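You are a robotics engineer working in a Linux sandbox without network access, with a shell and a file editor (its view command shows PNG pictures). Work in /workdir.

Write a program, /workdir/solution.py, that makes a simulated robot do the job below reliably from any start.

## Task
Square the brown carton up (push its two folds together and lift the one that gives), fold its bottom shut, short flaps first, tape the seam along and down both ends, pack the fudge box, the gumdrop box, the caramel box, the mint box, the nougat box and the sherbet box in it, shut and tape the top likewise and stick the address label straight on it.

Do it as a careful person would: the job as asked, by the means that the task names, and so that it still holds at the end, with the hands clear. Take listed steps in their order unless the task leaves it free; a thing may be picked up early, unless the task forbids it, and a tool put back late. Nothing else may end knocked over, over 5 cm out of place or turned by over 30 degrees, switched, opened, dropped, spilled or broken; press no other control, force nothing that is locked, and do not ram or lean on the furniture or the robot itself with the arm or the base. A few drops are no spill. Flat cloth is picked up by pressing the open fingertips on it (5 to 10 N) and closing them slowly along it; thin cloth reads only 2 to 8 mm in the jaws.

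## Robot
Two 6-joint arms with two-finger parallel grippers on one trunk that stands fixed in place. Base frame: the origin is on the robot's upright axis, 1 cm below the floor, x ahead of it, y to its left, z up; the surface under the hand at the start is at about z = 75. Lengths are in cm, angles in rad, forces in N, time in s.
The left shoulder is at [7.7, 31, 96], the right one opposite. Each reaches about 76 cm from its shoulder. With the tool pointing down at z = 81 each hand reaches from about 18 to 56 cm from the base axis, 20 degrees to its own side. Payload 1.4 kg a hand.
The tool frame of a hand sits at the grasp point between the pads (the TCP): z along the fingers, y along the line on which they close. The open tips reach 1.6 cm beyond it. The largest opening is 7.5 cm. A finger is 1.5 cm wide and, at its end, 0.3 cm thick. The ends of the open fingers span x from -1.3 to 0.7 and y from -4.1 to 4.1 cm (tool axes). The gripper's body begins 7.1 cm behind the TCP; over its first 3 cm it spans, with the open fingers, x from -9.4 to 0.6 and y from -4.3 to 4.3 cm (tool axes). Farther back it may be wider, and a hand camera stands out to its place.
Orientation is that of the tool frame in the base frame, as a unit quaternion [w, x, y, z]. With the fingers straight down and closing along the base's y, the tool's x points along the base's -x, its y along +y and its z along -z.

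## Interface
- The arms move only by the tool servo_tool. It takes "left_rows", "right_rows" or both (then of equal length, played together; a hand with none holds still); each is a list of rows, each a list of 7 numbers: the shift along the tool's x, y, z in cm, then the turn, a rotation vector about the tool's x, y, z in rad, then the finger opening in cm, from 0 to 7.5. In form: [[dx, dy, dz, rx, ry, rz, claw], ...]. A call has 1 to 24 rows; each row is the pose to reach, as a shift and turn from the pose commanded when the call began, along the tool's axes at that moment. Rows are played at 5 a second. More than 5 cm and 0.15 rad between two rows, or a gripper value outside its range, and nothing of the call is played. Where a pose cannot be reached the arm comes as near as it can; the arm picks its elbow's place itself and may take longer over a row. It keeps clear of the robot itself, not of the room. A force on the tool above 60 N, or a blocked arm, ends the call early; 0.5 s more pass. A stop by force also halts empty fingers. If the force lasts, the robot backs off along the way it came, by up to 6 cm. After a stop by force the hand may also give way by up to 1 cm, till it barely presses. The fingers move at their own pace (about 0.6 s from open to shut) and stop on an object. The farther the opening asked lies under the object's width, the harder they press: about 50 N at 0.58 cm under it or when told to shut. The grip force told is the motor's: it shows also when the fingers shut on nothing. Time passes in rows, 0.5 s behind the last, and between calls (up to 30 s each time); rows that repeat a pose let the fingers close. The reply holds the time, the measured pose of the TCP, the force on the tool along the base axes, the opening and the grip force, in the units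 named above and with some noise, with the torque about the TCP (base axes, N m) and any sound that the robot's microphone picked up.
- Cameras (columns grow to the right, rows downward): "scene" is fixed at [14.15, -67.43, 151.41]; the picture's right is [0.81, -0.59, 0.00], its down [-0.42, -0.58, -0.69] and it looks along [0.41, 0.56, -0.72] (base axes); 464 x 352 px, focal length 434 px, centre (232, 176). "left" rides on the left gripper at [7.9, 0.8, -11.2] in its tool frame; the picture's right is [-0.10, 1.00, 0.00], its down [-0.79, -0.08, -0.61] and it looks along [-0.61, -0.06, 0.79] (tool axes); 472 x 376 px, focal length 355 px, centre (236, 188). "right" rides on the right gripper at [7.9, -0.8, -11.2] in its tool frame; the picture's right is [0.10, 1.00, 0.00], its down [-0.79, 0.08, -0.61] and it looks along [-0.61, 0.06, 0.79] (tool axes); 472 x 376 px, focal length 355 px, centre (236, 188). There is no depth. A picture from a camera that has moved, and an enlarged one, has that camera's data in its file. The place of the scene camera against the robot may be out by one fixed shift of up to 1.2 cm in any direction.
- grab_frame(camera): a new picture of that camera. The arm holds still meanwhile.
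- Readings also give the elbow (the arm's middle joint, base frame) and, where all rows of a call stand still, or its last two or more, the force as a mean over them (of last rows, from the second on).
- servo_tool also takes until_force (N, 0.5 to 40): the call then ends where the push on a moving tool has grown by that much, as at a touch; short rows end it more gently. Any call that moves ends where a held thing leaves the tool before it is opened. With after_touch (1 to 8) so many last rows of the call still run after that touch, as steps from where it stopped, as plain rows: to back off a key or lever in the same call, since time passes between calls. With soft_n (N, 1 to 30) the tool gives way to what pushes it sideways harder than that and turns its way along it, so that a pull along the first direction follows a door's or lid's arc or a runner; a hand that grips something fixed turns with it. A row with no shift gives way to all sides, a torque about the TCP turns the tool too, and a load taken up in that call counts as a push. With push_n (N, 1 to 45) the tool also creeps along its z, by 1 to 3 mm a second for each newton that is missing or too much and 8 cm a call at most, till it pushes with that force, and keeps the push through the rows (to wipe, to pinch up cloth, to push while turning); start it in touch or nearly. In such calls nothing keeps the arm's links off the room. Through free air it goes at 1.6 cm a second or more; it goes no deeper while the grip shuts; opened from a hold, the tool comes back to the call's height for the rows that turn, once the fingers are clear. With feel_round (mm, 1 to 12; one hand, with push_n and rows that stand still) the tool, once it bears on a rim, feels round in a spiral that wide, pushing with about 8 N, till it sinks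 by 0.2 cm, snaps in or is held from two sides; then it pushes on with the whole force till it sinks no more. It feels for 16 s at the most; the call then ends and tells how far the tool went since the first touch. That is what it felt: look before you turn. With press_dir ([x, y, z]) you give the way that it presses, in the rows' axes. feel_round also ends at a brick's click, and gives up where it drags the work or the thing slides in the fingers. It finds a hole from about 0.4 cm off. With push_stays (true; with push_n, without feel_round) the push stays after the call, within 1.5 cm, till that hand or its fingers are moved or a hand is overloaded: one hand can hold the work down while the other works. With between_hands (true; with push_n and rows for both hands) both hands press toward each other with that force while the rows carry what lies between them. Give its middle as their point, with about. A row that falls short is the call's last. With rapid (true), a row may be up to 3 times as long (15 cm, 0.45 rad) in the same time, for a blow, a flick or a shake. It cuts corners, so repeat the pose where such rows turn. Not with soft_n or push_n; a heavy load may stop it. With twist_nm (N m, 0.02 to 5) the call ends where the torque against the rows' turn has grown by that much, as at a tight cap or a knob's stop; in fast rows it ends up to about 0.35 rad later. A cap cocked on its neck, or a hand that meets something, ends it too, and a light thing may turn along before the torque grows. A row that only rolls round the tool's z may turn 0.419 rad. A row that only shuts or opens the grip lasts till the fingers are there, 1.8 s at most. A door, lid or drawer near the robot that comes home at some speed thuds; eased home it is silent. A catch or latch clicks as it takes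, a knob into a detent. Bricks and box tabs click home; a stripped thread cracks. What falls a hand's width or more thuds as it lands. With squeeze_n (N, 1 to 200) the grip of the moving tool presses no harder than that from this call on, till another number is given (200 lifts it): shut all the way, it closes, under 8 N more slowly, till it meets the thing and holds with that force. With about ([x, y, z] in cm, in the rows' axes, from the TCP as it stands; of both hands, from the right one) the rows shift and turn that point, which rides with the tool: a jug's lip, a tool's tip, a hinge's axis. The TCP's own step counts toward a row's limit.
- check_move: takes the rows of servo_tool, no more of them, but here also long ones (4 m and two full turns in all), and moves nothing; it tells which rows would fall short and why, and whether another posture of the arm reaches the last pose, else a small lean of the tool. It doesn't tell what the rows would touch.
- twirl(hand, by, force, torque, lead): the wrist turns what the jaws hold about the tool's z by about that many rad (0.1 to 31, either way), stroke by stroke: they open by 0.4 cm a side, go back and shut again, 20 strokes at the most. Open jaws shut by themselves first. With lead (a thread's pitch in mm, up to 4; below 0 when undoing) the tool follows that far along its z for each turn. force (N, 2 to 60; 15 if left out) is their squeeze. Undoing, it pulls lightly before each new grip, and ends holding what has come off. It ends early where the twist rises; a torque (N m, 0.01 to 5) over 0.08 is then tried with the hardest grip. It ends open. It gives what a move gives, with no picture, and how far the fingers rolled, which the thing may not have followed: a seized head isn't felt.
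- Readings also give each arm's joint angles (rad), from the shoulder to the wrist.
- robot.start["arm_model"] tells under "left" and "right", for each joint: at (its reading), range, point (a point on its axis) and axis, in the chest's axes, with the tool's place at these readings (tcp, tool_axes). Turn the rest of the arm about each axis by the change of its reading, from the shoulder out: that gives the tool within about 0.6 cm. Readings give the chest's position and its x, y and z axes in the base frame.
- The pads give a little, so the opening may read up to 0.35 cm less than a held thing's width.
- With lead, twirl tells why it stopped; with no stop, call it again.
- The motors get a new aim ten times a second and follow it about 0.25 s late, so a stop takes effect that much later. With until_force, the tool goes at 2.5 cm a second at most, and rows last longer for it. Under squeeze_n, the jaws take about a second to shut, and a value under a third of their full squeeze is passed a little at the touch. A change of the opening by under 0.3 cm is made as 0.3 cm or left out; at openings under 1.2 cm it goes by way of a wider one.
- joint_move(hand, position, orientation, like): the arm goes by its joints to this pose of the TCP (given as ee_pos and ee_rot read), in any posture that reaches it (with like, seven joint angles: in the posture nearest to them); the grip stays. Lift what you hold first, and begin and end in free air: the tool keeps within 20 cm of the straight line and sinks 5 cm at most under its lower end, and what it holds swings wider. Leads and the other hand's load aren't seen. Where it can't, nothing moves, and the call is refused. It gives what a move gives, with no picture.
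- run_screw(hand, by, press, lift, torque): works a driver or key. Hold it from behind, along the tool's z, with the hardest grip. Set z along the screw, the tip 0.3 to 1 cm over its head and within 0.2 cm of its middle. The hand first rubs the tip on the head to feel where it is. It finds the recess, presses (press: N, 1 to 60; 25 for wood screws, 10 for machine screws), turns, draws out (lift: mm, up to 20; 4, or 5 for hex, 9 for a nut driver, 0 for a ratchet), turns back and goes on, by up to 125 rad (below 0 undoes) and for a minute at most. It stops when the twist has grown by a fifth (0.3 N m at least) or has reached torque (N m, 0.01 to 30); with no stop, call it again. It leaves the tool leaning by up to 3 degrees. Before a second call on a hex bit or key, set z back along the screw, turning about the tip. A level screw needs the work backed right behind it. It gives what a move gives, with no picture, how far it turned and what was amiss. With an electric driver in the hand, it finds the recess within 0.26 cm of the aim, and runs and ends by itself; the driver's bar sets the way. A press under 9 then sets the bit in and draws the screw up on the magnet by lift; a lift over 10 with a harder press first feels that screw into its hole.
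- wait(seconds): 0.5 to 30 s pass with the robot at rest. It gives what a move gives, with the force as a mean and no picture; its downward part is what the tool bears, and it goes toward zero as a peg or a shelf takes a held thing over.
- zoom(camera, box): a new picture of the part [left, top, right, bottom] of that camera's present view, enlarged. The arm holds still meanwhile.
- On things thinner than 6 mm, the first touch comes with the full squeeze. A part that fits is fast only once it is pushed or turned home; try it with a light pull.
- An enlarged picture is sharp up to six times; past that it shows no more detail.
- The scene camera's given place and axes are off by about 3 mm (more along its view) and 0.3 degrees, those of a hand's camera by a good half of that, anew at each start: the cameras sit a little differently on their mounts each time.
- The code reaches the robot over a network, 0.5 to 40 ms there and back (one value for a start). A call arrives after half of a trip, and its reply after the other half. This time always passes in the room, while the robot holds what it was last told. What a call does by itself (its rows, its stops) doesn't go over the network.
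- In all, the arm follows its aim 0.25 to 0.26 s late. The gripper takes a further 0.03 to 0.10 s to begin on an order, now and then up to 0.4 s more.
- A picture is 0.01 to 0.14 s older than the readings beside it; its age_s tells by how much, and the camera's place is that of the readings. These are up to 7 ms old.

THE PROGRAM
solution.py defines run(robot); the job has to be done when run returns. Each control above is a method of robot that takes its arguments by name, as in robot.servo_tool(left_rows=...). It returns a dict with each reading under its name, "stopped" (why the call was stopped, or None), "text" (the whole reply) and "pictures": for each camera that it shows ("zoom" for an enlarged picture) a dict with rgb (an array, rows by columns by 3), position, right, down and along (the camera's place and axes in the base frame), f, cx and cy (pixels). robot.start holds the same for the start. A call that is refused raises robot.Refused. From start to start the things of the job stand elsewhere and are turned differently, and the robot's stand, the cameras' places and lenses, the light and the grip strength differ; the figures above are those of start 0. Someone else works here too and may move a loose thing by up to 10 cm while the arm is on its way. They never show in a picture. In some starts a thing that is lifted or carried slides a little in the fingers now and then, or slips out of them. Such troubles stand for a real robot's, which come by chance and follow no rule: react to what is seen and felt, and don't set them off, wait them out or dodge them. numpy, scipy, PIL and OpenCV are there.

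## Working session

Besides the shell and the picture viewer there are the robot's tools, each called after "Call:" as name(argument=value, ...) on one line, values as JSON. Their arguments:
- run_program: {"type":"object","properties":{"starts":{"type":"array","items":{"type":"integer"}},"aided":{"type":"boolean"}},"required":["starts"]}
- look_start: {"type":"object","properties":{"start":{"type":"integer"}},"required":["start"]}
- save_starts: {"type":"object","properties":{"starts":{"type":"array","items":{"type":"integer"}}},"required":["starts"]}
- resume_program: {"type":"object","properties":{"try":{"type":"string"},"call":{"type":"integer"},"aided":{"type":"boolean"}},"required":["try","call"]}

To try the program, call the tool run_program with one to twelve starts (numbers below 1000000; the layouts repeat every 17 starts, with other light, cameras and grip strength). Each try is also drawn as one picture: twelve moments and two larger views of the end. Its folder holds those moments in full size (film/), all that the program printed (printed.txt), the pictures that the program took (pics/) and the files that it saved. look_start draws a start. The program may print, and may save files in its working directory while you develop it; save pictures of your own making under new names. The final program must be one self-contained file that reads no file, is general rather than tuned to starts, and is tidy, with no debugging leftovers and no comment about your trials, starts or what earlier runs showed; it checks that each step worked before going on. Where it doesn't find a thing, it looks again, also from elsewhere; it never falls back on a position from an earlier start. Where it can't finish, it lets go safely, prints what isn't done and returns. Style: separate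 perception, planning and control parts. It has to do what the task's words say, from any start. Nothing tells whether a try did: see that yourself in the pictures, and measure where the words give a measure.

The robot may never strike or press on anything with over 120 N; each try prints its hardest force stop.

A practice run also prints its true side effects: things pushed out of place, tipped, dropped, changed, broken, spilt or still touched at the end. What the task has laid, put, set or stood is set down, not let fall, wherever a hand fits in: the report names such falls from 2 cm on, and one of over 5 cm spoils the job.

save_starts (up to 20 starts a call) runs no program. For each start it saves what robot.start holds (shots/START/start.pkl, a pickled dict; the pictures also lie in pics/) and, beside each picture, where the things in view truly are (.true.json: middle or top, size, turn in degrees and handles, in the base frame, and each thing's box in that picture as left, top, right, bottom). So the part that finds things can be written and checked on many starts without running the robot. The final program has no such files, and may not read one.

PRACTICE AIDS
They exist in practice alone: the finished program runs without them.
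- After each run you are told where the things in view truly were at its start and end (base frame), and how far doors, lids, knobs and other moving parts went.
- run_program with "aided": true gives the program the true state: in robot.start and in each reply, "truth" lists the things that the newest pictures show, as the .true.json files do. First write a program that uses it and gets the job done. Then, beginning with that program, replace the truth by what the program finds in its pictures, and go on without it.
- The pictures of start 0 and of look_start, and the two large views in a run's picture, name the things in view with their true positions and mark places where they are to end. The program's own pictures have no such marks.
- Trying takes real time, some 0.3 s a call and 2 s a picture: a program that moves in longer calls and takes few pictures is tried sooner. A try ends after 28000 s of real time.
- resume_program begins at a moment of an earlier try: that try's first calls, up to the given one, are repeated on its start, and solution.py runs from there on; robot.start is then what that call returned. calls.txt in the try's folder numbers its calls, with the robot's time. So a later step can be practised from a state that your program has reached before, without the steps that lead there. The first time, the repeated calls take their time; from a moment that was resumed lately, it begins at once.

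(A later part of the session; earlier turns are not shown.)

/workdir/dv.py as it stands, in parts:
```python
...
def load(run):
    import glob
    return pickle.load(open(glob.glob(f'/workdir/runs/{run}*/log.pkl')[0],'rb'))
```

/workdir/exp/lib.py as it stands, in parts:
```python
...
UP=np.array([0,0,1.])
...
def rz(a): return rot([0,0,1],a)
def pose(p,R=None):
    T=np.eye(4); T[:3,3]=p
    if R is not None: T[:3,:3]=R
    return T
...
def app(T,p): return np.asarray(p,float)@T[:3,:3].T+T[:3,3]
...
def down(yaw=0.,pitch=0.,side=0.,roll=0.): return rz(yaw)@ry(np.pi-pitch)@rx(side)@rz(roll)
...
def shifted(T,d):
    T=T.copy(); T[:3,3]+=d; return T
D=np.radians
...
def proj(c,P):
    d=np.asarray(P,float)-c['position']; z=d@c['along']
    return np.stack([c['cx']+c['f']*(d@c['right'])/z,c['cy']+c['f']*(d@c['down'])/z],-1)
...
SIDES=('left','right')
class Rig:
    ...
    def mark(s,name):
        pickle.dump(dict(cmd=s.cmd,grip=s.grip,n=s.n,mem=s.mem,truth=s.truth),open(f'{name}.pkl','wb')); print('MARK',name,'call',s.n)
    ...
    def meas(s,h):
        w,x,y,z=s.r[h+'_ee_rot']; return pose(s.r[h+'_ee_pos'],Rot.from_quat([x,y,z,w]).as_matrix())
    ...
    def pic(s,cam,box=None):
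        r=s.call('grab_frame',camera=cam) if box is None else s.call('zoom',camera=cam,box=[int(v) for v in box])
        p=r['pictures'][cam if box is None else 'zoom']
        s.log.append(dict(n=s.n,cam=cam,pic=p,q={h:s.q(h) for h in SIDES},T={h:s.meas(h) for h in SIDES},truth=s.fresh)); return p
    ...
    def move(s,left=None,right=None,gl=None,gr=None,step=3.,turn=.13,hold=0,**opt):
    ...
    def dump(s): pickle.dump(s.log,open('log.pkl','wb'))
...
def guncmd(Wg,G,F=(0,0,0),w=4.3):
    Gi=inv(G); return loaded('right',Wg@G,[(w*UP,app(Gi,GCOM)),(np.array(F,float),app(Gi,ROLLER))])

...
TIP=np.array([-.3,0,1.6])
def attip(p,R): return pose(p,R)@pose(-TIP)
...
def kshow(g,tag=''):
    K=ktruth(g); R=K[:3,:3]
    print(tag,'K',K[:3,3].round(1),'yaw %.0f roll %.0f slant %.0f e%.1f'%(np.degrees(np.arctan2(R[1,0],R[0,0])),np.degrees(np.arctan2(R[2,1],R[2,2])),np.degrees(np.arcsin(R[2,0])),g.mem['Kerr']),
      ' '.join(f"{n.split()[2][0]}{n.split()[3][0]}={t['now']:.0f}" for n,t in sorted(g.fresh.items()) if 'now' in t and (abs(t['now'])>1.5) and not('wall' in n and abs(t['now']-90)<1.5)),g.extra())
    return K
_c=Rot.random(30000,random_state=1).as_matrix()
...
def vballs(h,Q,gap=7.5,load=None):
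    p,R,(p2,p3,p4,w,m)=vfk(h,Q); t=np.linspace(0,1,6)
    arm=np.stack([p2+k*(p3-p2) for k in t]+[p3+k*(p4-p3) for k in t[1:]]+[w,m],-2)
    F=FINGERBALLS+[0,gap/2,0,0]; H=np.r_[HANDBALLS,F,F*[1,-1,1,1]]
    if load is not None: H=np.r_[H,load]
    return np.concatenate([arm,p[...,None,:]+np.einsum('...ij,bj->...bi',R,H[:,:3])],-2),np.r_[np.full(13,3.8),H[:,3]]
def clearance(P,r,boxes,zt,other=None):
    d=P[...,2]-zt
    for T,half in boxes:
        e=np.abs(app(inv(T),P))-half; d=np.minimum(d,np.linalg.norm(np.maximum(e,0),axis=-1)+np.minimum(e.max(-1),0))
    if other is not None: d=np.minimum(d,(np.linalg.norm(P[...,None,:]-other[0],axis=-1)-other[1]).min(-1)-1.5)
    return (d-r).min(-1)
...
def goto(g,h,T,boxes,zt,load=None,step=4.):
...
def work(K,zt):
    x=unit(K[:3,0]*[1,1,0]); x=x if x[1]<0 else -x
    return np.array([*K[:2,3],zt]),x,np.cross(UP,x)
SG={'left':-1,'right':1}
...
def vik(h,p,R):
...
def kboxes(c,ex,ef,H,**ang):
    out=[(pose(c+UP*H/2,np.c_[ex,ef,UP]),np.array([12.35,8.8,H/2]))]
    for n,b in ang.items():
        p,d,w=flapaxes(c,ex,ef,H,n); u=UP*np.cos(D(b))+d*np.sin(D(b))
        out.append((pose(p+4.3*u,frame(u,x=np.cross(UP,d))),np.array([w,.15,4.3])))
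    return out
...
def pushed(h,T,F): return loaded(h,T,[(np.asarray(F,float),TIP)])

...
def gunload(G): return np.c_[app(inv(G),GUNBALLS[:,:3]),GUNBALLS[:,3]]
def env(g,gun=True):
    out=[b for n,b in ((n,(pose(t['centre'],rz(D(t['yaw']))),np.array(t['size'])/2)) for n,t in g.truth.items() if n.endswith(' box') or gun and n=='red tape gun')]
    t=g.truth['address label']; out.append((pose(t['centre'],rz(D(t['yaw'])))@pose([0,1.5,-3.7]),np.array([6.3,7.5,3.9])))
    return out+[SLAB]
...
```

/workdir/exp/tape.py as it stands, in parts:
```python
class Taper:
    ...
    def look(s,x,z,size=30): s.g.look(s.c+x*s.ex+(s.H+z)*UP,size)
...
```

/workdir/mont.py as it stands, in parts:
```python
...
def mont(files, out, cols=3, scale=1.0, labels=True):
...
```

```bash
cd /workdir; for f in e2 e3 e9 e10 e11 e12 e14 e15 tape; do echo "#### $f"; cat exp/$f.py; done; cat mk dry.py dv.py mont.py
```

```text
#### e2
def run(robot):
    g=Rig(robot)
    t=g.truth['brown carton']; zt=t['foot_top_z'][0]; a=D(t['yaw']); ex=np.array([np.cos(a),np.sin(a),0]); ef=np.cross(UP,ex)
    c=np.array([*t['centre'][:2],zt]); A=c-12*ex; H=c+12*ex; yaw=a+np.pi/2
    def tip(p,lean,pitch=D(15)):  # lean>0: tip points toward +ex
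        R=rot(ef,-lean)@down(yaw,pitch); return pose(p,R)@pose([0.3,0,-1.6])
    g.move(gl=0,gr=0)
    g.jm('left',tip(A-2*ex+6*UP,D(10))); g.jm('right',tip(H+19.5*ex+6*UP,D(15)))
    g.move(left=tip(A-2*ex-.8*UP,D(10)),right=tip(H+19.5*ex-.5*UP,D(15)),step=1.5)
    def st(th,F,leanA=10,leanB=15,low=0.5,Fz=0):
        B=H+(17*np.cos(D(th))+.6)*ex+(17*np.sin(D(th))-low)*UP; d=unit(B-A)
        g.move(left=press('left',tip(A-.3*ex-.6*UP,D(leanA)),F*d[0]*0+F*ex-2*UP),right=press('right',tip(B,D(leanB)),-F*d-Fz*UP),step=1.5)
        print(th,F,'L',g.meas('left')[:3,3],g.force('left'),'R',g.meas('right')[:3,3],g.force('right'),end=''); g.carton()
        return g.truth['brown carton left wall']['now']
    st(0,4)
    for th,F in [(0,8),(8,8),(15,10),(15,13),(15,16),(15,19),(15,22),(15,25)]:
        if st(th,F)>5: break
    st(25,6)
    g.mark('m1'); g.look(c+8*ex+5*UP,60)
    for th in range(40,91,10): st(th,3,max(10,th-40)*.8,15+(th-20)*.1,low=1+(th-20)/35)
    g.look(c+8*ex+5*UP,60)
    g.mark('m2')
    g.move(left=shifted(g.cmd['left'],[0,6,6])); g.jm('left',pose([30,35,98],down())); g.carton('left off')
    for th in range(100,171,10):
        B=H+(17*np.cos(D(th))+.6)*ex+(17*np.sin(D(th))-2)*UP
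        g.move(right=tip(B,D(22)),step=1.5); g.show('right',th); g.carton()
    g.look(c+8*ex+5*UP,60)
    g.dump()
#### e3
def run(robot):
    g=Rig(robot,'/workdir/runs/010_start13/m2.pkl')
    zt=73.1; a=D(-96); ex=np.array([np.cos(a),np.sin(a),0]); ef=np.cross(UP,ex)
    c=np.array([40.5,-4.,zt]); A=c-12*ex; H=c+12*ex; yaw=a+np.pi/2
    def tip(p,lean,pitch=D(15)):  # lean>0: tip points toward +ex
        R=rot(ef,-lean)@down(yaw,pitch); return pose(p,R)@pose([0.3,0,-1.6])
    g.move(left=shifted(g.cmd['left'],[0,6,6])); g.jm('left',pose([30,35,98],down())); g.pic('scene')
    B=lambda th,up=0:tip(H+(17*np.cos(D(th))+.6)*ex+(17*np.sin(D(th))-2+up)*UP,D(22))
    top=lambda th,up=0:tip(H+(17*np.cos(D(th))-2.5)*ex+(17*np.sin(D(th))+.6+up)*UP,D(10))
    g.move(right=[B(t) for t in range(100,141,10)],step=1.5)
    for w in (5,25,0.5):
        g.call('wait',seconds=w); g.carton('135')
        g.move(right=[B(t,1) for t in range(130,89,-10)]+[B(80,4)],step=1.5)
        g.call('wait',seconds=2); g.carton(f'free after {w}')
        if w==.5: break
        th=g.truth['brown carton right wall']['now']
        g.move(right=[top(th,4),top(th,-1)],step=1.5)
        g.move(right=[top(t,-1) for t in np.linspace(th,137,8)],step=1.5)
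    g.mark('m3')
    # flap: back bottom flap
    th=D(g.truth['brown carton right wall']['now']); c=np.array(g.truth['brown carton']['centre']); K=c+17*np.cos(th)*ex+(17*np.sin(th)+.15)*UP-5.05*ef
    g.jm('left',tip(K+5*ef-5*ex+4*UP,0,D(25))); g.move(left=tip(K+5*ef-5*ex-.8*UP,0,D(25)),step=1); g.show('left'); g.carton()
    F=lambda b,r=5.5:tip(K+4*ex+r*(-np.cos(D(b))*ef-np.sin(D(b))*UP)+.5*(np.cos(D(b))*UP-np.sin(D(b))*ef),D(-10),D(min(60,b*.5)))
    g.move(right=F(-40),step=2)
    for mx in (45,90,135):
        g.move(right=[F(b) for b in range(-10,mx+1,15)]+[F(mx)],step=1.5); g.show('right',mx); g.carton(); g.look(c+8*UP,50)
        g.move(right=[F(b) for b in range(mx,-31,-15)],step=1.5); g.call('wait',seconds=1); g.carton('released')
    g.dump()
#### e9
def run(robot):
    g=Rig(robot,'/workdir/runs/013_start13/m1.pkl')
    zt=73.1; a=D(-96); ex=np.array([np.cos(a),np.sin(a),0]); ef=np.cross(UP,ex); c=np.array([40.5,-3.5,zt])
    def T(f,z,b,h,s,psi,sg,r=6,dn=0):
        u=-ef*np.cos(D(b))+UP*np.sin(D(b)); n=ef*np.sin(D(b))+UP*np.cos(D(b))
        return pose(c+f*ef+z*UP+s*ex+r*u+dn*n,frame(-u*np.cos(D(psi))+ex*np.sin(D(psi)),y=sg*n))
    arc=lambda ph,dz=0:(-8.65-25.4*np.sin(D(47-ph)),25.4*np.cos(D(47-ph))+dz)
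    way=[(-5.05,17.5,45),(-6,22,50),(*arc(33,1),60),(*arc(40,-.3),65),(*arc(50,-.3),70),(*arc(60),70),(*arc(75),70),(*arc(90),80),(10,17.5,85)]
    best=max((min(ik(h,T(*w,h,s,psi,sg))[1] for w in way+[(-8.5,13,45)]),h,s,psi,sg) for h in SIDES for s in (-4,0,4) for psi in range(-50,51,10) for sg in (1,-1))
    print(best); h=best[1]; P=best[1:]
    g.move(right=shifted(g.cmd['right'],[0,0,5]))
    mv=lambda T,**k:g.move(**{h:T},**k)
    low=shifted(T(-5.05,17.5,45,*P),-3.4*UP-1.3*ef)
    goto(g,h,shifted(low,-4*ef),things(g)+[(pose(c+8.85*UP,frame(ef,x=ex)),TUBE)],zt); mv(low); g.pic('scene')
    mv(T(-5.05,17.5,45,*P,dn=2.5),step=1)
    g.move(**{h:T(-5.05,17.5,45,*P),'g'+h[0]:2},step=.7); g.move(**{'g'+h[0]:0}); kshow(g,'shut')
    for w in way[1:]:
        mv(T(*w,*P),step=.8)
        if w in way[2::3]: kshow(g,np.round(w))
    g.move(**{'g'+h[0]:4}); mv(T(*way[-1],*P,r=11.5)); g.pic('scene'); K=kshow(g,'free')
    g.mark('m1'); g.move(gl=0,gr=0)
    c,ex,ef=work(K,zt); H=18.75; box=things(g)+[(K,TUBE)]
    P=lambda h,b,r=6.5: c+SG[h]*(12.2-r*np.sin(D(b))+.15*np.cos(D(b)))*ex+(H-.35+r*np.cos(D(b))+.15*np.sin(D(b)))*UP
    R={h:aim(h,[P(h,b) for b in(-25,60,125)],-SG[h]*ex*np.cos(D(50))-UP*np.sin(D(50))+.15*ef,SG[h]*ex) for h in SIDES}
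    for h in SIDES[::-1]: goto(g,h,attip(P(h,-25),R[h]),box,zt)
    for b in (0,15,35,60,90,110,125):
        g.move(**{h:attip(P(h,b),R[h]) for h in SIDES},step=1); kshow(g,b)
    g.look(c+20*UP,60); g.call('wait',seconds=4); kshow(g,'4s')
    g.move(**{h:[attip(P(h,b),R[h]) for b in (90,60,30,0)] for h in SIDES},step=1.5); g.look(c+20*UP,60); kshow(g,'rest')
    g.mark('m2'); g.dump()
#### e10
def run(robot):
    g=Rig(robot,'/workdir/runs/024_start13/m1.pkl'); zt=73.1
    g.pic('scene'); K=kshow(g); g.move(gl=4,gr=4)
    c,ex,ef=work(K,zt); H=18.75; box=things(g)+[(K,TUBE+[1,0,0])]
    for h,psi,sg in (('right',-45,1),('left',45,-1)):
        F=lambda b,r=6.8:flappose(c+SG[h]*12.2*ex+18.4*UP,-SG[h]*ex,D(b),r,0,D(psi),sg)
        mv=lambda T,**k:g.move(**{h:T},**k)
        goto(g,h,F(0)@pose([0,0,-6]),box,zt); mv(F(0)); g.move(**{'g'+h[0]:0}); kshow(g,'shut')
        for b in (10,25,45): mv(F(b),step=1,turn=.06); kshow(g,b); g.show(h)
        g.call('wait',seconds=3); kshow(g,'3s'); g.look(c+20*UP,60)
        g.move(**{'g'+h[0]:5}); kshow(g,'open'); mv([F(35)@pose([0,0,-5])]); kshow(g,'off')
        goto(g,h,pose(c+SG[h]*28*ex+24*UP,down(0,D(30))),box,zt); g.look(c+20*UP,60); K=kshow(g,'rest'); c,ex,ef=work(K,zt)
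    g.mark('m2'); g.dump()
#### e11
def run(robot):
    g=Rig(robot,'/workdir/runs/026_start13/m2.pkl'); zt=73.1
    g.pic('scene'); K=kshow(g); g.move(gl=0,gr=0)
    c,ex,ef=work(K,zt); H=18.75; box=things(g)+[(K,TUBE+[1,0,0])]
    P=lambda h,b,r=6.5: c+SG[h]*(12.2-r*np.sin(D(b))+.15*np.cos(D(b)))*ex+(H-.35+r*np.cos(D(b))+.15*np.sin(D(b)))*UP
    def T(h,b,el=50): return attip(P(h,b),frame(-SG[h]*ex*np.cos(D(el))-UP*np.sin(D(el)),x=SG[h]*ex))
    for h in SIDES[::-1]: goto(g,h,T(h,0),box,zt)
    for b in (30,45,60,90,110,125):
        g.move(**{h:T(h,b,50+max(0,b-60)*.25) for h in SIDES},step=1); K=kshow(g,b)
        if abs(g.truth['brown carton right wall']['now']-90)>20: break
    g.look(c+20*UP,60); g.call('wait',seconds=5); kshow(g,'5s'); g.show('left'); g.show('right')
    g.move(**{h:[T(h,b,60) for b in (90,60,45)] for h in SIDES},step=1.5); g.look(c+20*UP,60); kshow(g,'rest')
    g.call('wait',seconds=10); kshow(g,'10s')
    g.mark('m3'); g.dump()
#### e12
def run(robot):
    g=Rig(robot,'/workdir/runs/027_start13/m3.pkl'); zt=73.1; H=18.75
    K=g.mem['K']; c,ex,ef=work(K,zt); env=things(g)
    park={'left':pose([30,25,99],down(0,D(30))),'right':pose([30,-35,99],down(0,D(30)))}
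    g.move(**{h:shifted(g.cmd[h],5*UP+3*SG[h]*ex) for h in SIDES},gl=4)
    box=env+kboxes(c,ex,ef,H,L=64,R=64,N=0,F=0); goto(g,'right',park['right'],box,zt)
    c2=np.array([38,-8,zt]); ex2=rz(D(-63))[:,0]; ef2=np.cross(UP,ex2)
    F=lambda c,ex,ef,sg:flappose(c-8.65*ef+H*UP,ef,0,7,6,D(-50),sg)
    sg=max((1,-1),key=lambda s:ik('left',F(c,ex,ef,s))[1])
    goto(g,'left',F(c,ex,ef,sg)@pose([0,0,-6]),box,zt); g.move(left=F(c,ex,ef,sg)); g.move(gl=0)
    g.move(left=shifted(F(c2,ex2,ef2,sg),.3*UP),step=1,turn=.06); g.move(gl=4); g.move(left=g.cmd['left']@pose([0,0,-6]))
    g.pic('scene'); c,ex,ef=work(kshow(g,'moved'),zt)
    bs=[45,70,90,110,130,150]; path={}
    for h,n in (('left','L'),('right','R')):
        C=[onflap(c,ex,ef,H,n,b,6.5) for b in bs]
        path[h]=poke(h,[p for p,_ in C],[kboxes(c,ex,ef,H,L=b,R=b,N=0,F=0)[1:]+[(pose(c+25*UP-SG[h]*10*ex,np.c_[ex,ef,UP]),np.array([10.5,40,40])),(pose(c+SG[h]*12.2*ex+9.2*UP,np.c_[ex,ef,UP]),np.array([.15,8.6,9.2]))] for b in bs],zt)
        path[h]=[pushed(h,T,m*(0 if b<60 else 3)) for T,(_,m),b in zip(path[h],C,bs)]
        goto(g,h,path[h][0],env+kboxes(c,ex,ef,H,L=64,R=64,N=0,F=0),zt)
    g.move(**{h:path[h][1:4] for h in SIDES},step=1); kshow(g,110)
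    for i in (4,5): g.move(**{h:path[h][i] for h in SIDES},step=1); kshow(g,bs[i])
    g.look(c+20*UP,60); g.call('wait',seconds=5); kshow(g,'5s')
    g.move(**{h:path[h][-2::-1] for h in SIDES},step=1.5); g.pic('scene'); c,ex,ef=work(kshow(g,'rest'),zt)
    g.mark('m1')
    bs=[-15,20,45,70,92]
    for h,n in (('left','F'),('right','N')):
        C=[onflap(c,ex,ef,H,n,b,7,-3 if b<50 else SG[h]*3-3*(b<80)*(1+SG[h])/2) for b in bs]
        path[h]=poke(h,[p for p,_ in C],[kboxes(c,ex,ef,H,N=b,F=b) for b in bs],zt)
        path[h]=[pushed(h,T,m*f) for T,(_,m),f in zip(path[h],C,(0,2,3,4,6))]
    for h in SIDES[::-1]: goto(g,h,path[h][0],env+kboxes(c,ex,ef,H,L=80,R=80,N=0,F=0),zt)
    for i in range(1,5): g.move(**{h:path[h][i] for h in SIDES},step=1); kshow(g,bs[i])
    g.look(c+20*UP,60); g.call('wait',seconds=8); kshow(g,'8s')
    g.move(**{h:[path[h][3],path[h][2],shifted(path[h][2],4*UP)] for h in SIDES},step=1.5); g.look(c+20*UP,60); kshow(g,'rest')
    g.mark('m2'); g.dump()
#### e14
def run(robot):
    g=Rig(robot,'/workdir/runs/028_start13/m1.pkl'); zt=73.1; H=18.75
    c,ex,ef=work(g.mem['K'],zt); k=(c,ex,ef,H); box=env(g)+kboxes(*k,N=0,F=0)
    g.move(**{h:shifted(g.cmd[h],5*UP+2*SG[h]*ex) for h in SIDES},gl=4)
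    goto(g,'right',pose([30,-35,99],down(0,D(30))),box,zt)
    for n,psi,s,sg in (('N',55,-9,1),('F',45,-7,-1)):
        F=lambda b:pinchpose(*k,n,b,7.6,s,psi,sg)
        goto(g,'left',F(0)@pose([0,0,-5]),box,zt); g.move(left=F(0)); g.move(gl=0); g.pic('scene'); kshow(g,'pinch')
        for b in (6,12,20,35,52): g.move(left=F(b),step=1,turn=.08); kshow(g,b); g.show('left')
        g.call('wait',seconds=3); g.move(left=F(28),step=1); g.move(gl=4); g.move(left=F(28)@pose([0,0,-5]))
        g.pic('scene'); c,ex,ef=work(kshow(g,'off'),zt); k=(c,ex,ef,H); box=env(g)+kboxes(*k,N=28,F=28*(n=='F'))
    g.move(gl=0); g.mark('m1')
    bs=[10,35,55,72,90]; path={}
    for h,n in (('left','F'),('right','N')):
        C=[onflap(*k,n,b,6.8,SG[h]*max(0,b-55)/12) for b in bs]
        path[h]=poke(h,[p for p,_ in C],[kboxes(*k,N=max(b,28),F=max(b,28)) for b in bs],zt)
        path[h]=[pushed(h,T,m*f) for T,(_,m),f in zip(path[h],C,(0,1,4,5,7))]
    for h in SIDES[::-1]: goto(g,h,path[h][0],box,zt)
    for i in range(1,5): g.move(**{h:path[h][i] for h in SIDES},step=1); kshow(g,bs[i])
    g.call('wait',seconds=6)
    g.move(**{h:[path[h][3],path[h][2],path[h][1]] for h in SIDES},step=1.5); g.pic('scene'); c,ex,ef=work(kshow(g,'rest'),zt); k=(c,ex,ef,H); box=env(g)+kboxes(*k,N=50,F=50)
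    goto(g,'right',pose([30,-35,99],down(0,D(30))),box,zt)
    hold=attip(c+(H+.35)*UP-7*ex,frame(ex*np.sin(D(30))-UP*np.cos(D(30)),y=ef))
    g.move(left=shifted(g.cmd['left'],4*UP),gl=7.5); goto(g,'left',shifted(hold,7*UP),box,zt)
    g.move(left=[shifted(hold,4*UP),pushed('left',shifted(hold,2*UP),-8*UP),pushed('left',hold,-16*UP)],step=1); g.show('left'); g.look(c+20*UP,50); kshow(g,'hold')
    g.mark('m2')
    box=kboxes(*k); G=fetchgun(g,box,zt); g.mem['G']=G; g.mem['hold']=hold
    g.pic('scene'); c,ex,ef=work(kshow(g),zt)
    goto(g,'right',guncmd(gunpose(c+18*ex+15*UP,-ex,D(-100)),G),box+env(g,False),zt,gunload(G),step=3); g.look(c+12*ex+20*UP,50); gunshow(g)
    g.mark('m3'); g.dump()
#### e15
def run(robot):
    g=Rig(robot,'/workdir/runs/030_start13/m3.pkl'); zt=73.1; H=18.75; t=Taper(g,zt,H); go=t.go; c=t.c
    go((16,-6,-105),(13.6,-6,-105),(13.6,-6,-105,-5),(13.6,-4,-105,-5,1),(13.6,-.5,-105,-5,1))
    for z in np.arange(-.1,3,.4):
        g.move(right=t.T(13.6,z,-105,-5,1))
        if t.at()[0]<11.5: break
    t.rep(round(z,1)); s=t.at()[0]
    go((s,1.5,-100,0,-9),(s-1.5,1.5,-95,-1,-9)); s=t.at()[0]
    hold=g.mem['hold']; g.move(left=[hold,shifted(hold,5*UP)],step=1.5); t.rep('holder off')
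    goto(g,'left',pose([25,32,99],down(0,D(20))),kboxes(t.c,t.ex,t.ef,H)+env(g,False),zt)
    for d in (1,2,3):
        go((s,1.5,-90),(s,3,-90),(s-d,3,-90),(s-d,1.5,-90),(s-d,1.5,-90,0,-9),(s-d-1.5,1.5,-90,-1,-9)); s=t.at()[0]
    for F in (3,4.5,6):
        go((s,1.5,-90,0,-F),(s-2,1.5,-90,-.5,-F)); s=t.at()[0]
    go((s,4,-90)); go((s,7,-90));go((s,10,-90)); go((s,14,-90)); t.look(0,-2,36); g.dump()
#### tape
class Taper:
    def __init__(s,g,zt,H,k=None):
        s.g=g; s.H=H; s.G=g.mem['G']; s.c,s.ex,s.ef=k or g.mem.get('k') or work(g.mem['K'],zt); g.mem['k']=(s.c,s.ex,s.ef); s.seen=set(g.truth)
    def rep(s,tag):
        g=s.g; W=g.meas('right')@inv(s.G); A=np.c_[s.ex,s.ef,UP].T; P=A@(app(W,ROLLER)-s.c)-[0,0,s.H]; R=W[:3,:3]; K=ktruth(g); f=lambda n:g.truth['brown carton '+n]['now']
        e='bottom' if s.H>15 else 'top'
        print(tag,P.round(1),'t%.0f g%.0f'%(np.degrees(R[2,2]),np.degrees(np.arctan2(R[2,0],R[2,1]))),'F',(A@g.force('right')).round(0),'K',(A@(K[:3,3]-s.c)).round(1),'%.0f %.0f'%(f(f'front {e} flap'),f(f'back {e} flap')),g.extra(),[t for n,t in g.fresh.items() if n not in s.seen and 'carton' not in n] or ''); s.seen.update(g.fresh)
    def T(s,x,z,gam,Fx=0,Fz=0): return guncmd(gunpose(s.c+x*s.ex+(s.H+z)*UP,-s.ex,D(gam)),s.G,Fx*s.ex+Fz*UP)
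    def go(s,*ways,step=1):
        s.g.move(right=[s.T(*w) for w in ways],step=step,turn=.08); s.rep(ways[-1])
    def look(s,x,z,size=30): s.g.look(s.c+x*s.ex+(s.H+z)*UP,size)
    def at(s): return np.c_[s.ex,s.ef,UP].T@(app(s.g.meas('right')@inv(s.G),ROLLER)-s.c)-[0,0,s.H]
#!/bin/bash
cat /workdir/exp/lib.py "$@" > /workdir/solution.py; python3 -m py_compile /workdir/solution.py
"""dry run of solution.py against a kinematic mock: python3 dry.py START"""
import sys,pickle,json,runpy,numpy as np,os
from scipy.spatial.transform import Rotation as Rot
os.makedirs('/workdir/tmp/dry',exist_ok=True); 
s=sys.argv[1]; st=pickle.load(open(f'/workdir/shots/{s}/start.pkl','rb'))
T={}
for c in ['scene','left','right']:
    for t in json.load(open(f'/workdir/shots/{s}/pics/000_{c}.true.json'))['things']: T[t['name']]=t
st['truth']=list(T.values())
class R:
    class Refused(Exception): pass
    start=st
    def __init__(s): s.r=dict(st)
    def __getattr__(s,n):
        def f(**k):
            r=s.r
            if n=='joint_move': r[k['hand']+'_ee_pos']=k['position']; r[k['hand']+'_ee_rot']=k['orientation']
            if n=='servo_tool':
                for h in ('left','right'):
                    if h+'_rows' in k:
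                        a=np.array(k[h+'_rows']); assert len(a)<=24
                        w,x,y,z=r[h+'_ee_rot']; Q=Rot.from_quat([x,y,z,w])
                        r[h+'_ee_pos']=(np.array(r[h+'_ee_pos'])+Q.apply(a[-1,:3])).tolist(); x,y,z,w=(Q*Rot.from_rotvec(a[-1,3:6])).as_quat(); r[h+'_ee_rot']=[w,x,y,z]
            r['pictures']={**st['pictures'],'zoom':st['pictures']['scene']}
            return dict(r)
        return f
m=runpy.run_path('/workdir/solution.py'); os.chdir('/workdir/tmp/dry'); m['run'](R())
exec(open('/workdir/exp/lib.py').read())
from mont import mont
def ortho(c,z,x0,x1,y0,y1,ppc=20,grid=True):
    xs=np.arange(x0,x1,1/ppc); ys=np.arange(y1,y0,-1/ppc)
    X,Y=np.meshgrid(xs,ys); u=proj(c,np.stack([X,Y,np.full_like(X,z)],-1)).astype(np.float32)-.5
    im=cv2.remap(c['rgb'][...,::-1].copy(),u[...,0],u[...,1],cv2.INTER_CUBIC)
    if grid:
        for x in range(int(np.ceil(x0)),int(x1)):
            for y in range(int(np.ceil(y0)),int(y1)):
                cv2.circle(im,(int((x-x0)*ppc),int((y1-y)*ppc)),2 if x%5==0 and y%5==0 else 1,(255,0,0),-1)
            if x%5==0: cv2.putText(im,str(x),(int((x-x0)*ppc)-8,12),0,.45,(0,0,0),1)
        for y in range(int(np.ceil(y0)),int(y1)):
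            if y%5==0: cv2.putText(im,str(y),(0,int((y1-y)*ppc)+4),0,.45,(0,0,0),1)
    return im
def load(run):
    import glob
    return pickle.load(open(glob.glob(f'/workdir/runs/{run}*/log.pkl')[0],'rb'))
import sys, cv2, numpy as np
def mont(files, out, cols=3, scale=1.0, labels=True):
    ims=[cv2.imread(f) if isinstance(f,str) else f for f in files]
    ims=[cv2.resize(i,None,fx=scale,fy=scale,interpolation=cv2.INTER_CUBIC if scale>1 else cv2.INTER_AREA) for i in ims]
    h=max(i.shape[0] for i in ims); w=max(i.shape[1] for i in ims)
    rows=(len(ims)+cols-1)//cols
    M=np.zeros((rows*h,cols*w,3),np.uint8)
    for k,i in enumerate(ims):
        r,c=divmod(k,cols); M[r*h:r*h+i.shape[0],c*w:c*w+i.shape[1]]=i
        if labels and isinstance(files[k],str):
            t='/'.join(files[k].split('/')[-3:]).replace('pics/','').replace('.png','')
            cv2.putText(M,t[-34:],(c*w+3,r*h+12),0,0.4,(0,0,0),3);cv2.putText(M,t[-34:],(c*w+3,r*h+12),0,0.4,(0,255,255),1)
    cv2.imwrite(out,M)
if __name__=='__main__':
    mont(sys.argv[4:],sys.argv[1],int(sys.argv[2]),float(sys.argv[3]))
```

View /workdir/tmp/lay.png

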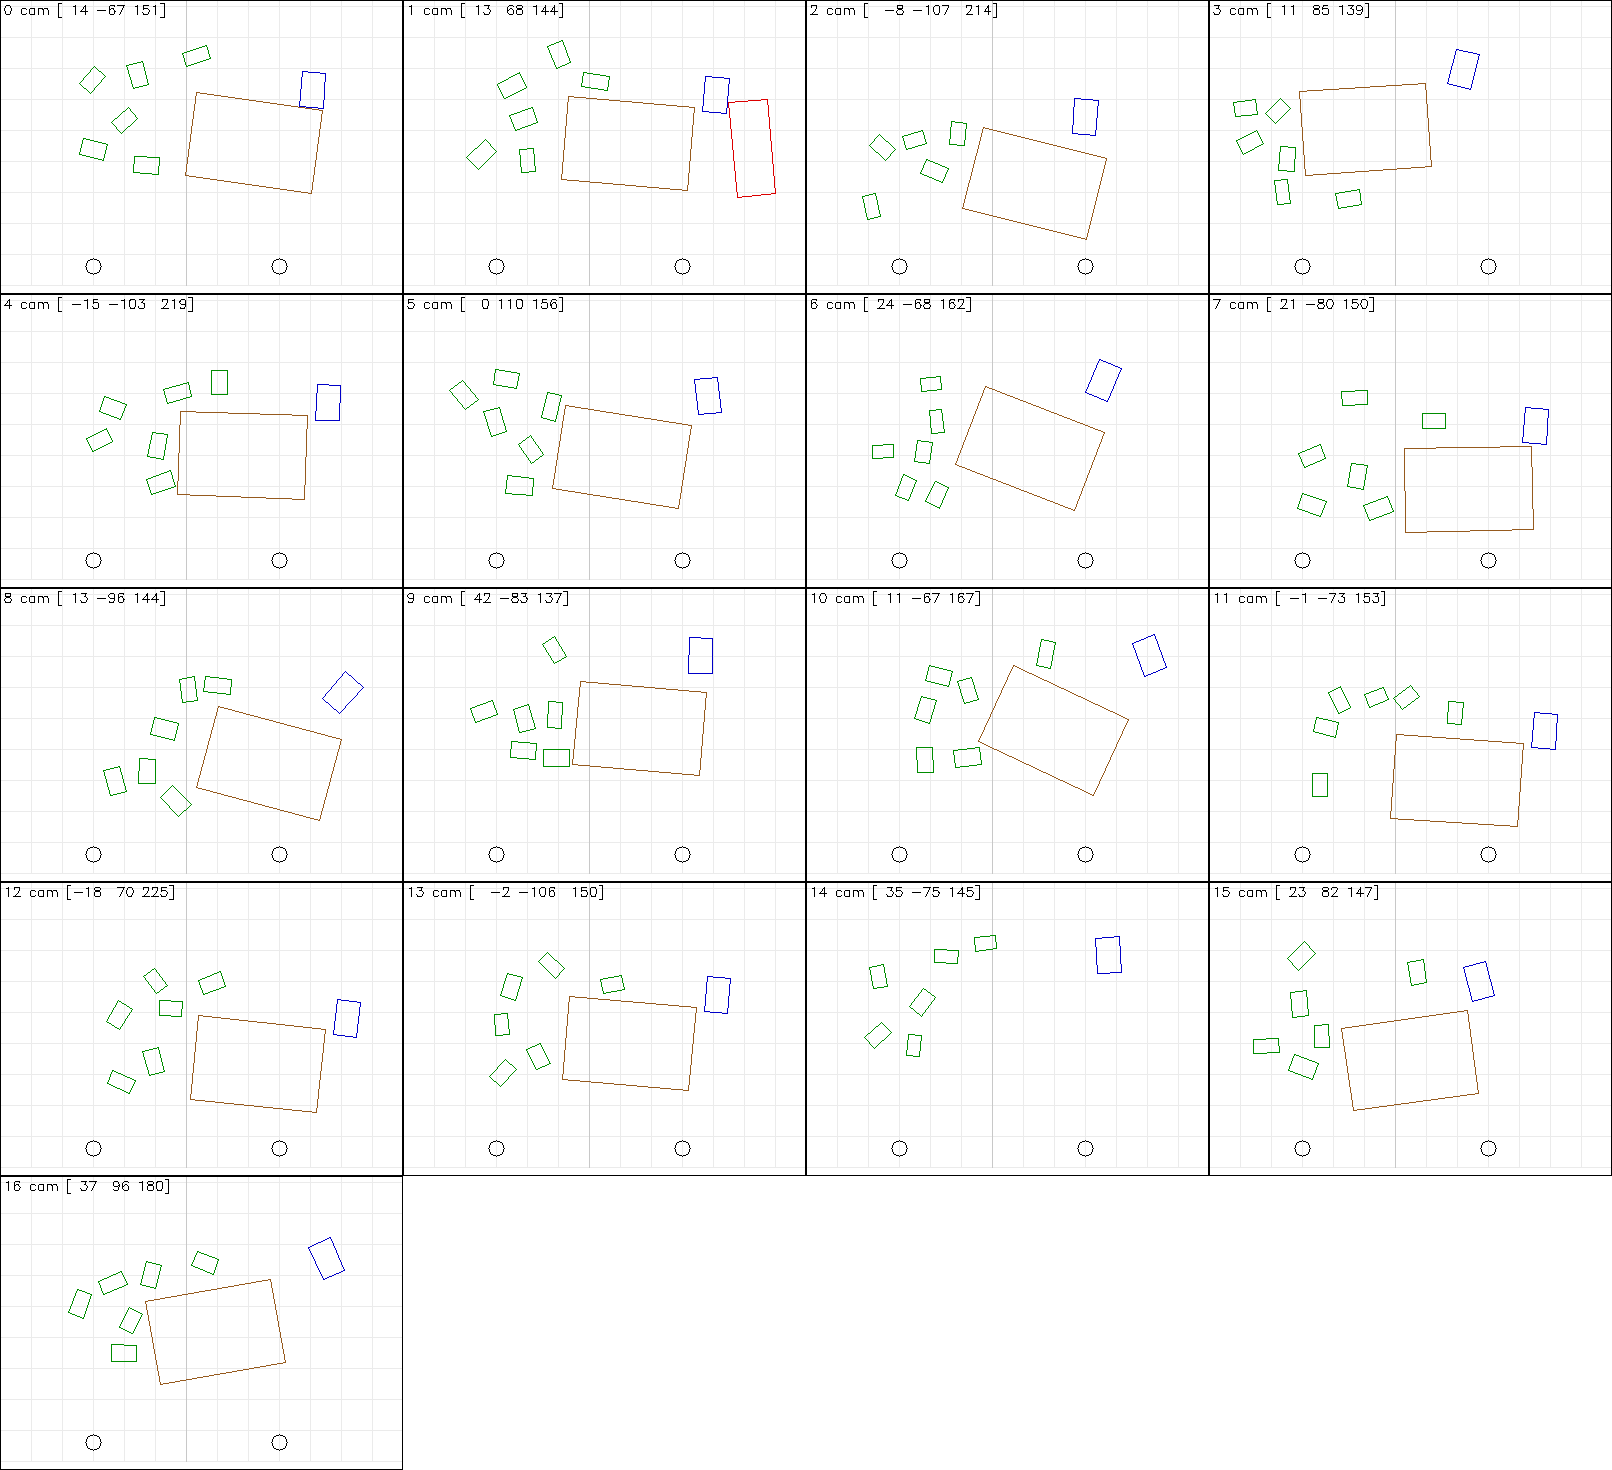

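View /workdir/start0/pics/000_scene.png

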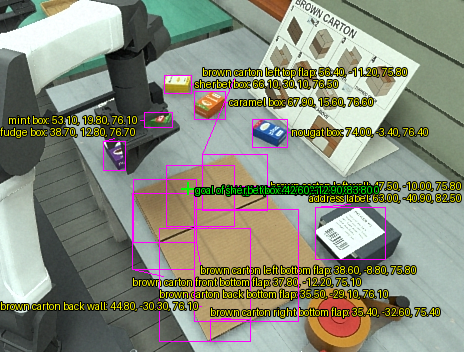

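```bash
cd /workdir; cat > exp/e16.py <<'E'
def run(robot):
    g=Rig(robot,'/workdir/runs/030_start13/m3.pkl'); zt=73.1; H=18.75; t=Taper(g,zt,H); g.n=200
    g.cmd['right']=t.T(-11.6786,14,-90); g.cmd['left']=pose([25,32,99],down(0,D(20))); g.grip={'left':7.5,'right':0}
    G=g.mem['G']; W=pose([32.4,-51.7,zt+2.9],rz(D(75))); box=kboxes(t.c,t.ex,t.ef,H)+env(g,False)
    goto(g,'right',guncmd(shifted(W,12*UP),G),box,zt,gunload(G),step=3); g.move(right=[guncmd(shifted(W,2*UP),G),W@G],step=1); g.move(gr=6); g.move(right=shifted(g.cmd['right'],12*UP))
    g.move(gl=0,gr=0); g.pic('scene'); K=kshow(g); g.mark('m1')
    c,ex,ef=work(K,zt); box=kboxes(c,ex,ef,H)+env(g)
    P=lambda h,f,z,out=0:c+SG[h]*(12.35+out)*ex+f*ef+z*UP
    wall=[(pose(c+15*UP,np.c_[ex,ef,UP]),np.array([12.35,30,15]))]
    R={}
    for h in SIDES:
        pts=np.array([P(h,f,z) for f,z in ((-5,10.5),(-9,17),(5,13),(-3,4),(5,9))]); C=_c[:30000]
        q,m=vik(h,pts[:,None]-C@TIP,C[None]); k=np.where(m.min(0)>.1)[0]; B,r=vballs(h,q[:,k],0); keep=np.ones(len(r),bool); keep[[23,28]]=False
        d=clearance(B[...,keep,:],r[keep],wall,zt).min(0); sc=np.minimum(m.min(0)[k],.3)*4+np.minimum(d,.4)*4+C[k][:,:,2]@(-SG[h]*ex); i=sc.argmax(); R[h]=C[k[i]]
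        print(h,m.min(0)[k[i]],d[i],np.c_[ex,ef,UP].T@R[h])
    g.mem['R']=R
    T=lambda h,f,z,F=0,out=0:pushed(h,attip(P(h,f,z,out),R[h]),-SG[h]*F*ex)
    def mv(*ways,**k): g.move(**{h:[T(h,*w) for w in ways] for h in SIDES},step=1,**k); kshow(g,np.round(ways[-1],1)); print('   ',*[np.round(np.c_[ex,ef,UP].T@(app(g.meas(h),TIP)-c),1) for h in SIDES])
    for h in SIDES: goto(g,h,T(h,-5,10.5,0,3),box,zt)
    mv((-5,10.5,0,0),(-5,10.5,12)); g.look(c+10*UP,60)
    L=17.2; arc=lambda ph,e,L=L,a0=52.4:(e+L*np.sin(D(ph-a0)),L*np.cos(D(ph-a0)),12)
    mv((-7,13,12)); mv((-9,15.5,12)); e=-9+np.sqrt(L*L-15.5**2)-.0
    for ph in (40,52,65,78,90): mv(arc(ph,e,L-.3))
    g.look(c+10*UP,60); mv((*arc(90,e,L-.3)[:2],0,2)); g.pic('scene'); g.mark('m2'); g.dump()
E
./mk exp/tape.py exp/e16.py
```

```text
(no output)
```

Call:
resume_program(try="034_start13", call=200, aided=true)

```text
start 13: the program ran to its end; ended at 380 s after 22 calls; force stops 0; side effects: none; picture: runs/035_start13/film.png
truly, at the start (base frame, cm): brown carton middle [40.6, -4.5, 73.3], turned -95.0 degrees; fudge box middle [58.2, 24.9, 74.7], turned 73.0 degrees; brown carton inside top [36.2, -4.1, 81.9], turned -95.0 degrees; gumdrop box middle [30.4, 27.7, 74.4], turned 48.0 degrees; caramel box middle [35.7, 16.3, 74.6], turned -63.0 degrees; mint box middle [46.1, 28.1, 74.2], turned 93.0 degrees; nougat box middle [65.1, 12.2, 74.4], turned 136.0 degrees; sherbet box middle [58.8, -7.6, 74.5], turned -169.0 degrees; address label middle [55.5, -41.4, 80.6], turned -95.0 degrees; brown carton left bottom flap middle [32.0, -0.2, 74.0], turned to 0.0 degrees (shut 90.0, open 0.0); brown carton left wall middle [40.9, -1.0, 74.0], turned to 2.0 degrees (shut 90.0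, open 0.0); brown carton front bottom flap middle [31.3, -3.7, 73.3], turned to 0.0 degrees (shut 90.0, open 0.0); brown carton back bottom flap middle [29.8, -20.6, 74.2], turned to 0.0 degrees (shut 90.0, open 0.0); brown carton left top flap middle [49.9, -1.7, 74.0], turned to 0.0 degrees (shut 90.0, open 0.0); brown carton right bottom flap middle [29.9, -24.1, 73.6], turned to -0.0 degrees (shut 90.0, open 0.0); brown carton back wall middle [39.2, -21.4, 74.2], turned to 178.0 degrees (shut 90.0, open 0.0)
truly, at the end (base frame, cm): brown carton middle [49.8, -1.2, 92.8], turned -76.0 degrees; gumdrop box middle [30.4, 27.7, 74.4], turned 48.0 degrees; caramel box middle [35.7, 16.3, 74.6], turned -63.0 degrees; sherbet box middle [58.8, -7.6, 74.5], turned -169.0 degrees; address label middle [55.5, -41.4, 80.6], turned -95.0 degrees; brown carton right wall middle [54.5, -12.7, 84.4], turned to 89.5 degrees (shut 90.0, open 0.0); brown carton left top flap middle [40.0, 8.5, 82.3], turned to 1.4 degrees (shut 90.0, open 0.0); brown carton right top flap middle [46.0, -15.0, 82.7], turned to -1.3 degrees (shut 90.0, open 0.0); brown carton left wall middle [48.5, 10.9, 84.1], turned to 89.5 degrees (shut 90.0, open 0.0); brown carton right bottom flap middle [57.7, -7.4, 85.3], turned to 92.3 degrees (shut 90.0, open 0.0); brown carton left bottom flap middle [53.8, 7.8, 85.1], turned to 91.6 degrees (shut 90.0, open 0.0); brown carton front top flap middle [40.9, -3.5, 90.9], turned to 0.0 degrees (shut 90.0, open 0.0); brown carton front bottom flap middle [55.4, 0.2, 89.6], turned to 90.2 degrees (shut 90.0, open 0.0); brown carton back bottom flap middle [57.1, 0.4, 81.0], turned to 90.4 degrees (shut 90.0, open 0.0); brown carton back wall middle [53.2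, -0.6, 75.8], turned to 90.5 degrees (shut 90.0, open 0.0); brown carton back top flap middle [44.3, -3.0, 74.1], turned to 2.4 degrees (shut 90.0, open 0.0)
truly, parts that move: brown carton left bottom flap turns from 90 (shut) to 0 (open) degrees: 0 at the start, 0 to 92.8 on the way, 91.6 at the end; brown carton left wall turns from 90 (shut) to 0 (open) degrees: 2 at the start, 2 to 89.6 on the way, 89.5 at the end; brown carton front bottom flap turns from 90 (shut) to 0 (open) degrees: 0 at the start, 0 to 90.2 on the way, 90.2 at the end; brown carton back bottom flap turns from 90 (shut) to 0 (open) degrees: 0 at the start, 0 to 90.5 on the way, 90.4 at the end; brown carton left top flap turns from 90 (shut) to 0 (open) degrees: 0 at the start, 0 to 1.4 on the way, 1.4 at the end; brown carton right bottom flap turns from 90 (shut) to 0 (open) degrees: -0 at the start, -0 to 93.6 on the way, 92.3 at the end; brown carton back wall turns from 90 (shut) to 0 (open) degrees: 178 at the start, 90.5 to 178 on the way, 90.5 at the end; brown carton front top flap turns from 90 (shut) to 0 (open) degrees: 0.5 at the start, -2.2 to 0.5 on the way, 0 at the end
 K [38.1 -8.4 86.7] yaw -61 roll -180 slant 0 e0.1 fb=90 lb=93 rb=94 
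MARK m1 call 207
left 0.3114690411925949 0.4653969541797842 [[-0.37 -0.28  0.88]
 [-0.89  0.36 -0.26]
 [-0.25 -0.89 -0.39]]
right 0.6562080405425292 -0.7697355737243794 [[-0.12 -0.91 -0.39]
 [-0.69 -0.21  0.69]
 [-0.71  0.35 -0.61]]
[-5.  10.5 12. ] K [40.2 -8.  86.7] yaw -73 roll -180 slant 0 e0.1 bb=90 fb=90 lb=93 rb=94 
    [-11.7   0.1  10.7] [11.3 -5.6 10.4]
[-7 13 12] K [39.3 -9.1 87.7] yaw -77 roll 174 slant 1 e0.1 bb=90 fb=90 lb=93 rb=94 
    [-11.4  -0.7  12.2] [11.3 -8.  12.1]
[-9.  15.5 12. ] K [ 37.7 -10.2  88.9] yaw -77 roll 164 slant 2 e0.1 bb=90 fb=90 lb=93 rb=94 
    [-11.2  -2.8  14.2] [ 11.5 -10.2  14.3]
[-5.2 16.5 12. ] K [40.4 -8.2 89.8] yaw -77 roll 163 slant 3 e0.1 bb=90 fb=90 lb=93 rb=94 
    [-11.8   0.5  14.9] [11.  -6.7 15.7]
[-1.7 16.9 12. ] K [43.6 -6.6 89.3] yaw -76 roll 146 slant -0 e0.1 bb=90 fb=90 lb=93 rb=94 
    [-11.7   4.   16.8] [11.1 -3.2 16.2]
[ 2.1 16.5 12. ] K [46.8 -4.6 88.6] yaw -76 roll 138 slant 0 e0.1 bb=90 fb=90 lb=92 rb=93 
    [-11.9   7.8  16.8] [10.8  0.7 16.4]
[ 5.8 15.2 12. ] K [50.  -2.7 87.3] yaw -75 roll 124 slant 0 e0.1 bb=90 fb=90 lb=92 rb=93 
    [-11.9  11.6  16.6] [10.9  5.1 16.4]
[ 8.8 13.4 12. ] K [51.3 -1.1 84.3] yaw -76 roll 103 slant 0 e0.1 bb=90 fb=90 lb=92 rb=92 
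    [-12.5  14.4  14.7] [10.3  8.  14.6]
[ 8.8 13.4  0.   2. ] K [51.5 -0.9 84.3] yaw -76 roll 101 slant 1 e0.1 bb=90 bt=2 fb=90 lb=92 rb=92 
    [-14.8  12.4  14.1] [14.   8.6 13.7]
MARK m2 call 222
```

```bash
cd /workdir; ls runs/035_start13/pics; python3 mont.py tmp/m.png 2 1.3 $(ls runs/035_start13/pics/*zoom*.png | tail -2)
```

```text
248_zoom.json
248_zoom.png
256_scene.json
256_scene.png
261_zoom.json
261_zoom.png
270_zoom.json
270_zoom.png
272_scene.json
272_scene.png
```

View /workdir/tmp/m.png

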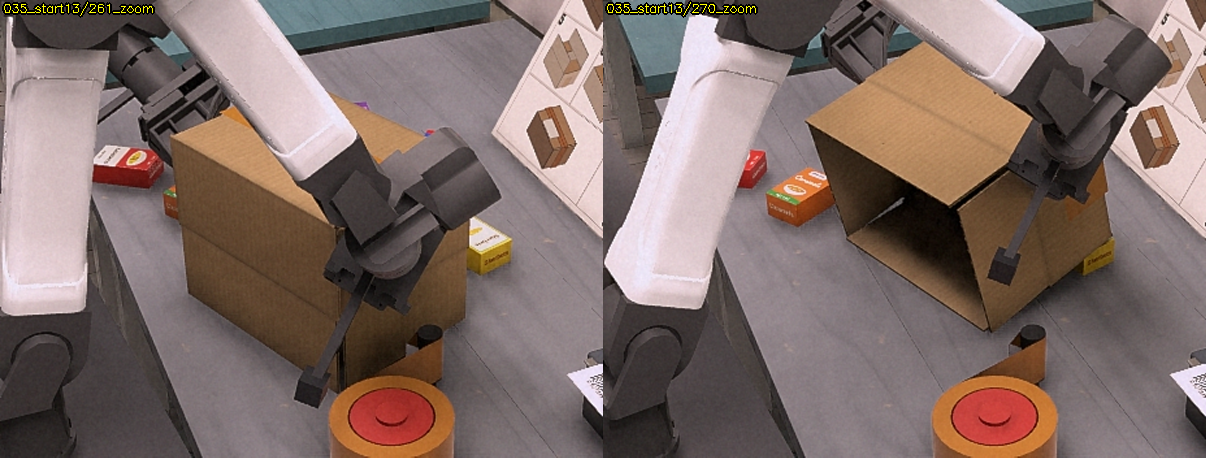

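```bash
cd /workdir
cat > tmp/ov2.py <<'E'
exec(open('/workdir/dv.py').read())
ims=[]
for s in range(17):
    st=pickle.load(open(f'/workdir/shots/{s}/start.pkl','rb')); T={}
    for c in ['scene','left','right']:
        for t in json.load(open(f'/workdir/shots/{s}/pics/000_{c}.true.json'))['things']: T[t['name']]=t
    b=[t for n,t in T.items() if n.endswith(' box')]; zt=np.median([t['centre'][2]-t['size'][2]/2 for t in b])
    c=st['pictures']['scene']; ppc=2.6
    ys=np.arange(70,-80,-1/ppc); xs=np.arange(100,0,-1/ppc); Y,X=np.meshgrid(ys,xs)
    u=proj(c,np.stack([X,Y,np.full_like(X,zt)],-1)).astype(np.float32)-.5
    im=cv2.remap(c['rgb'][...,::-1].copy(),u[...,0],u[...,1],cv2.INTER_CUBIC)
    for x in range(0,100,10):
        for y in range(-70,71,10): cv2.circle(im,(int((70-y)*ppc),int((100-x)*ppc)),2 if y==0 or x==30 else 1,(255,0,0),-1)
    cv2.putText(im,f'{s} z{zt:.1f}',(3,14),0,.5,(0,255,255),1); ims.append(im)
mont(ims,'/workdir/tmp/m.png',4,1.0)
E
PYTHONPATH=. python3 tmp/ov2.py
```

```text
Traceback (most recent call last):
  File "/workdir/tmp/ov2.py", line 1, in <module>
    exec(open('/workdir/dv.py').read())
    ~~~~^^^^^^^^^^^^^^^^^^^^^^^^^^^^^^^
  File "<string>", line 1, in <module>
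  File "<string>", line 1, in <module>
ModuleNotFoundError: No module named 'cv2'
```

View /workdir/tmp/m.png

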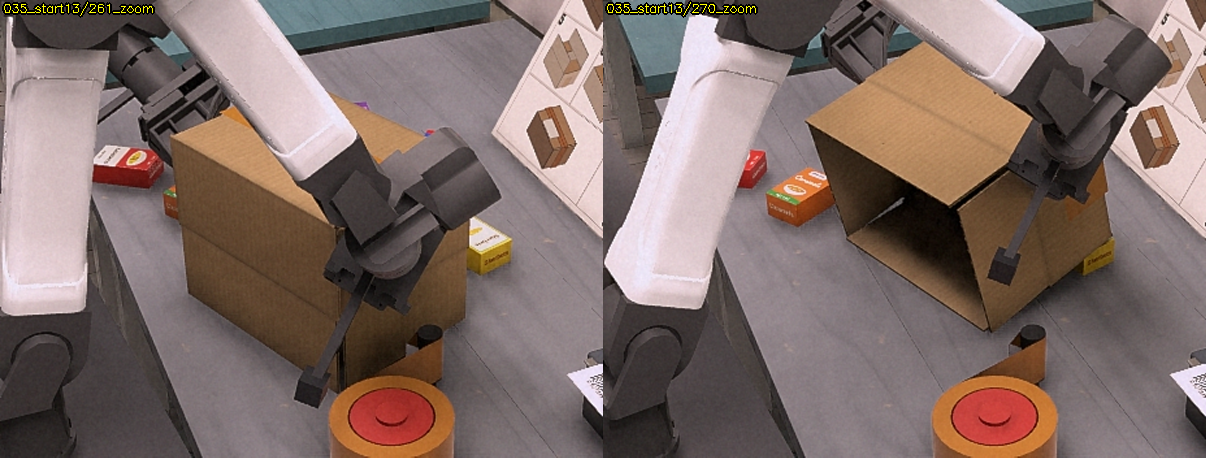

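```bash
cd /workdir; PYTHONPATH=$PYTHONPATH:. python3 tmp/ov2.py
```

```text
(no output)
```

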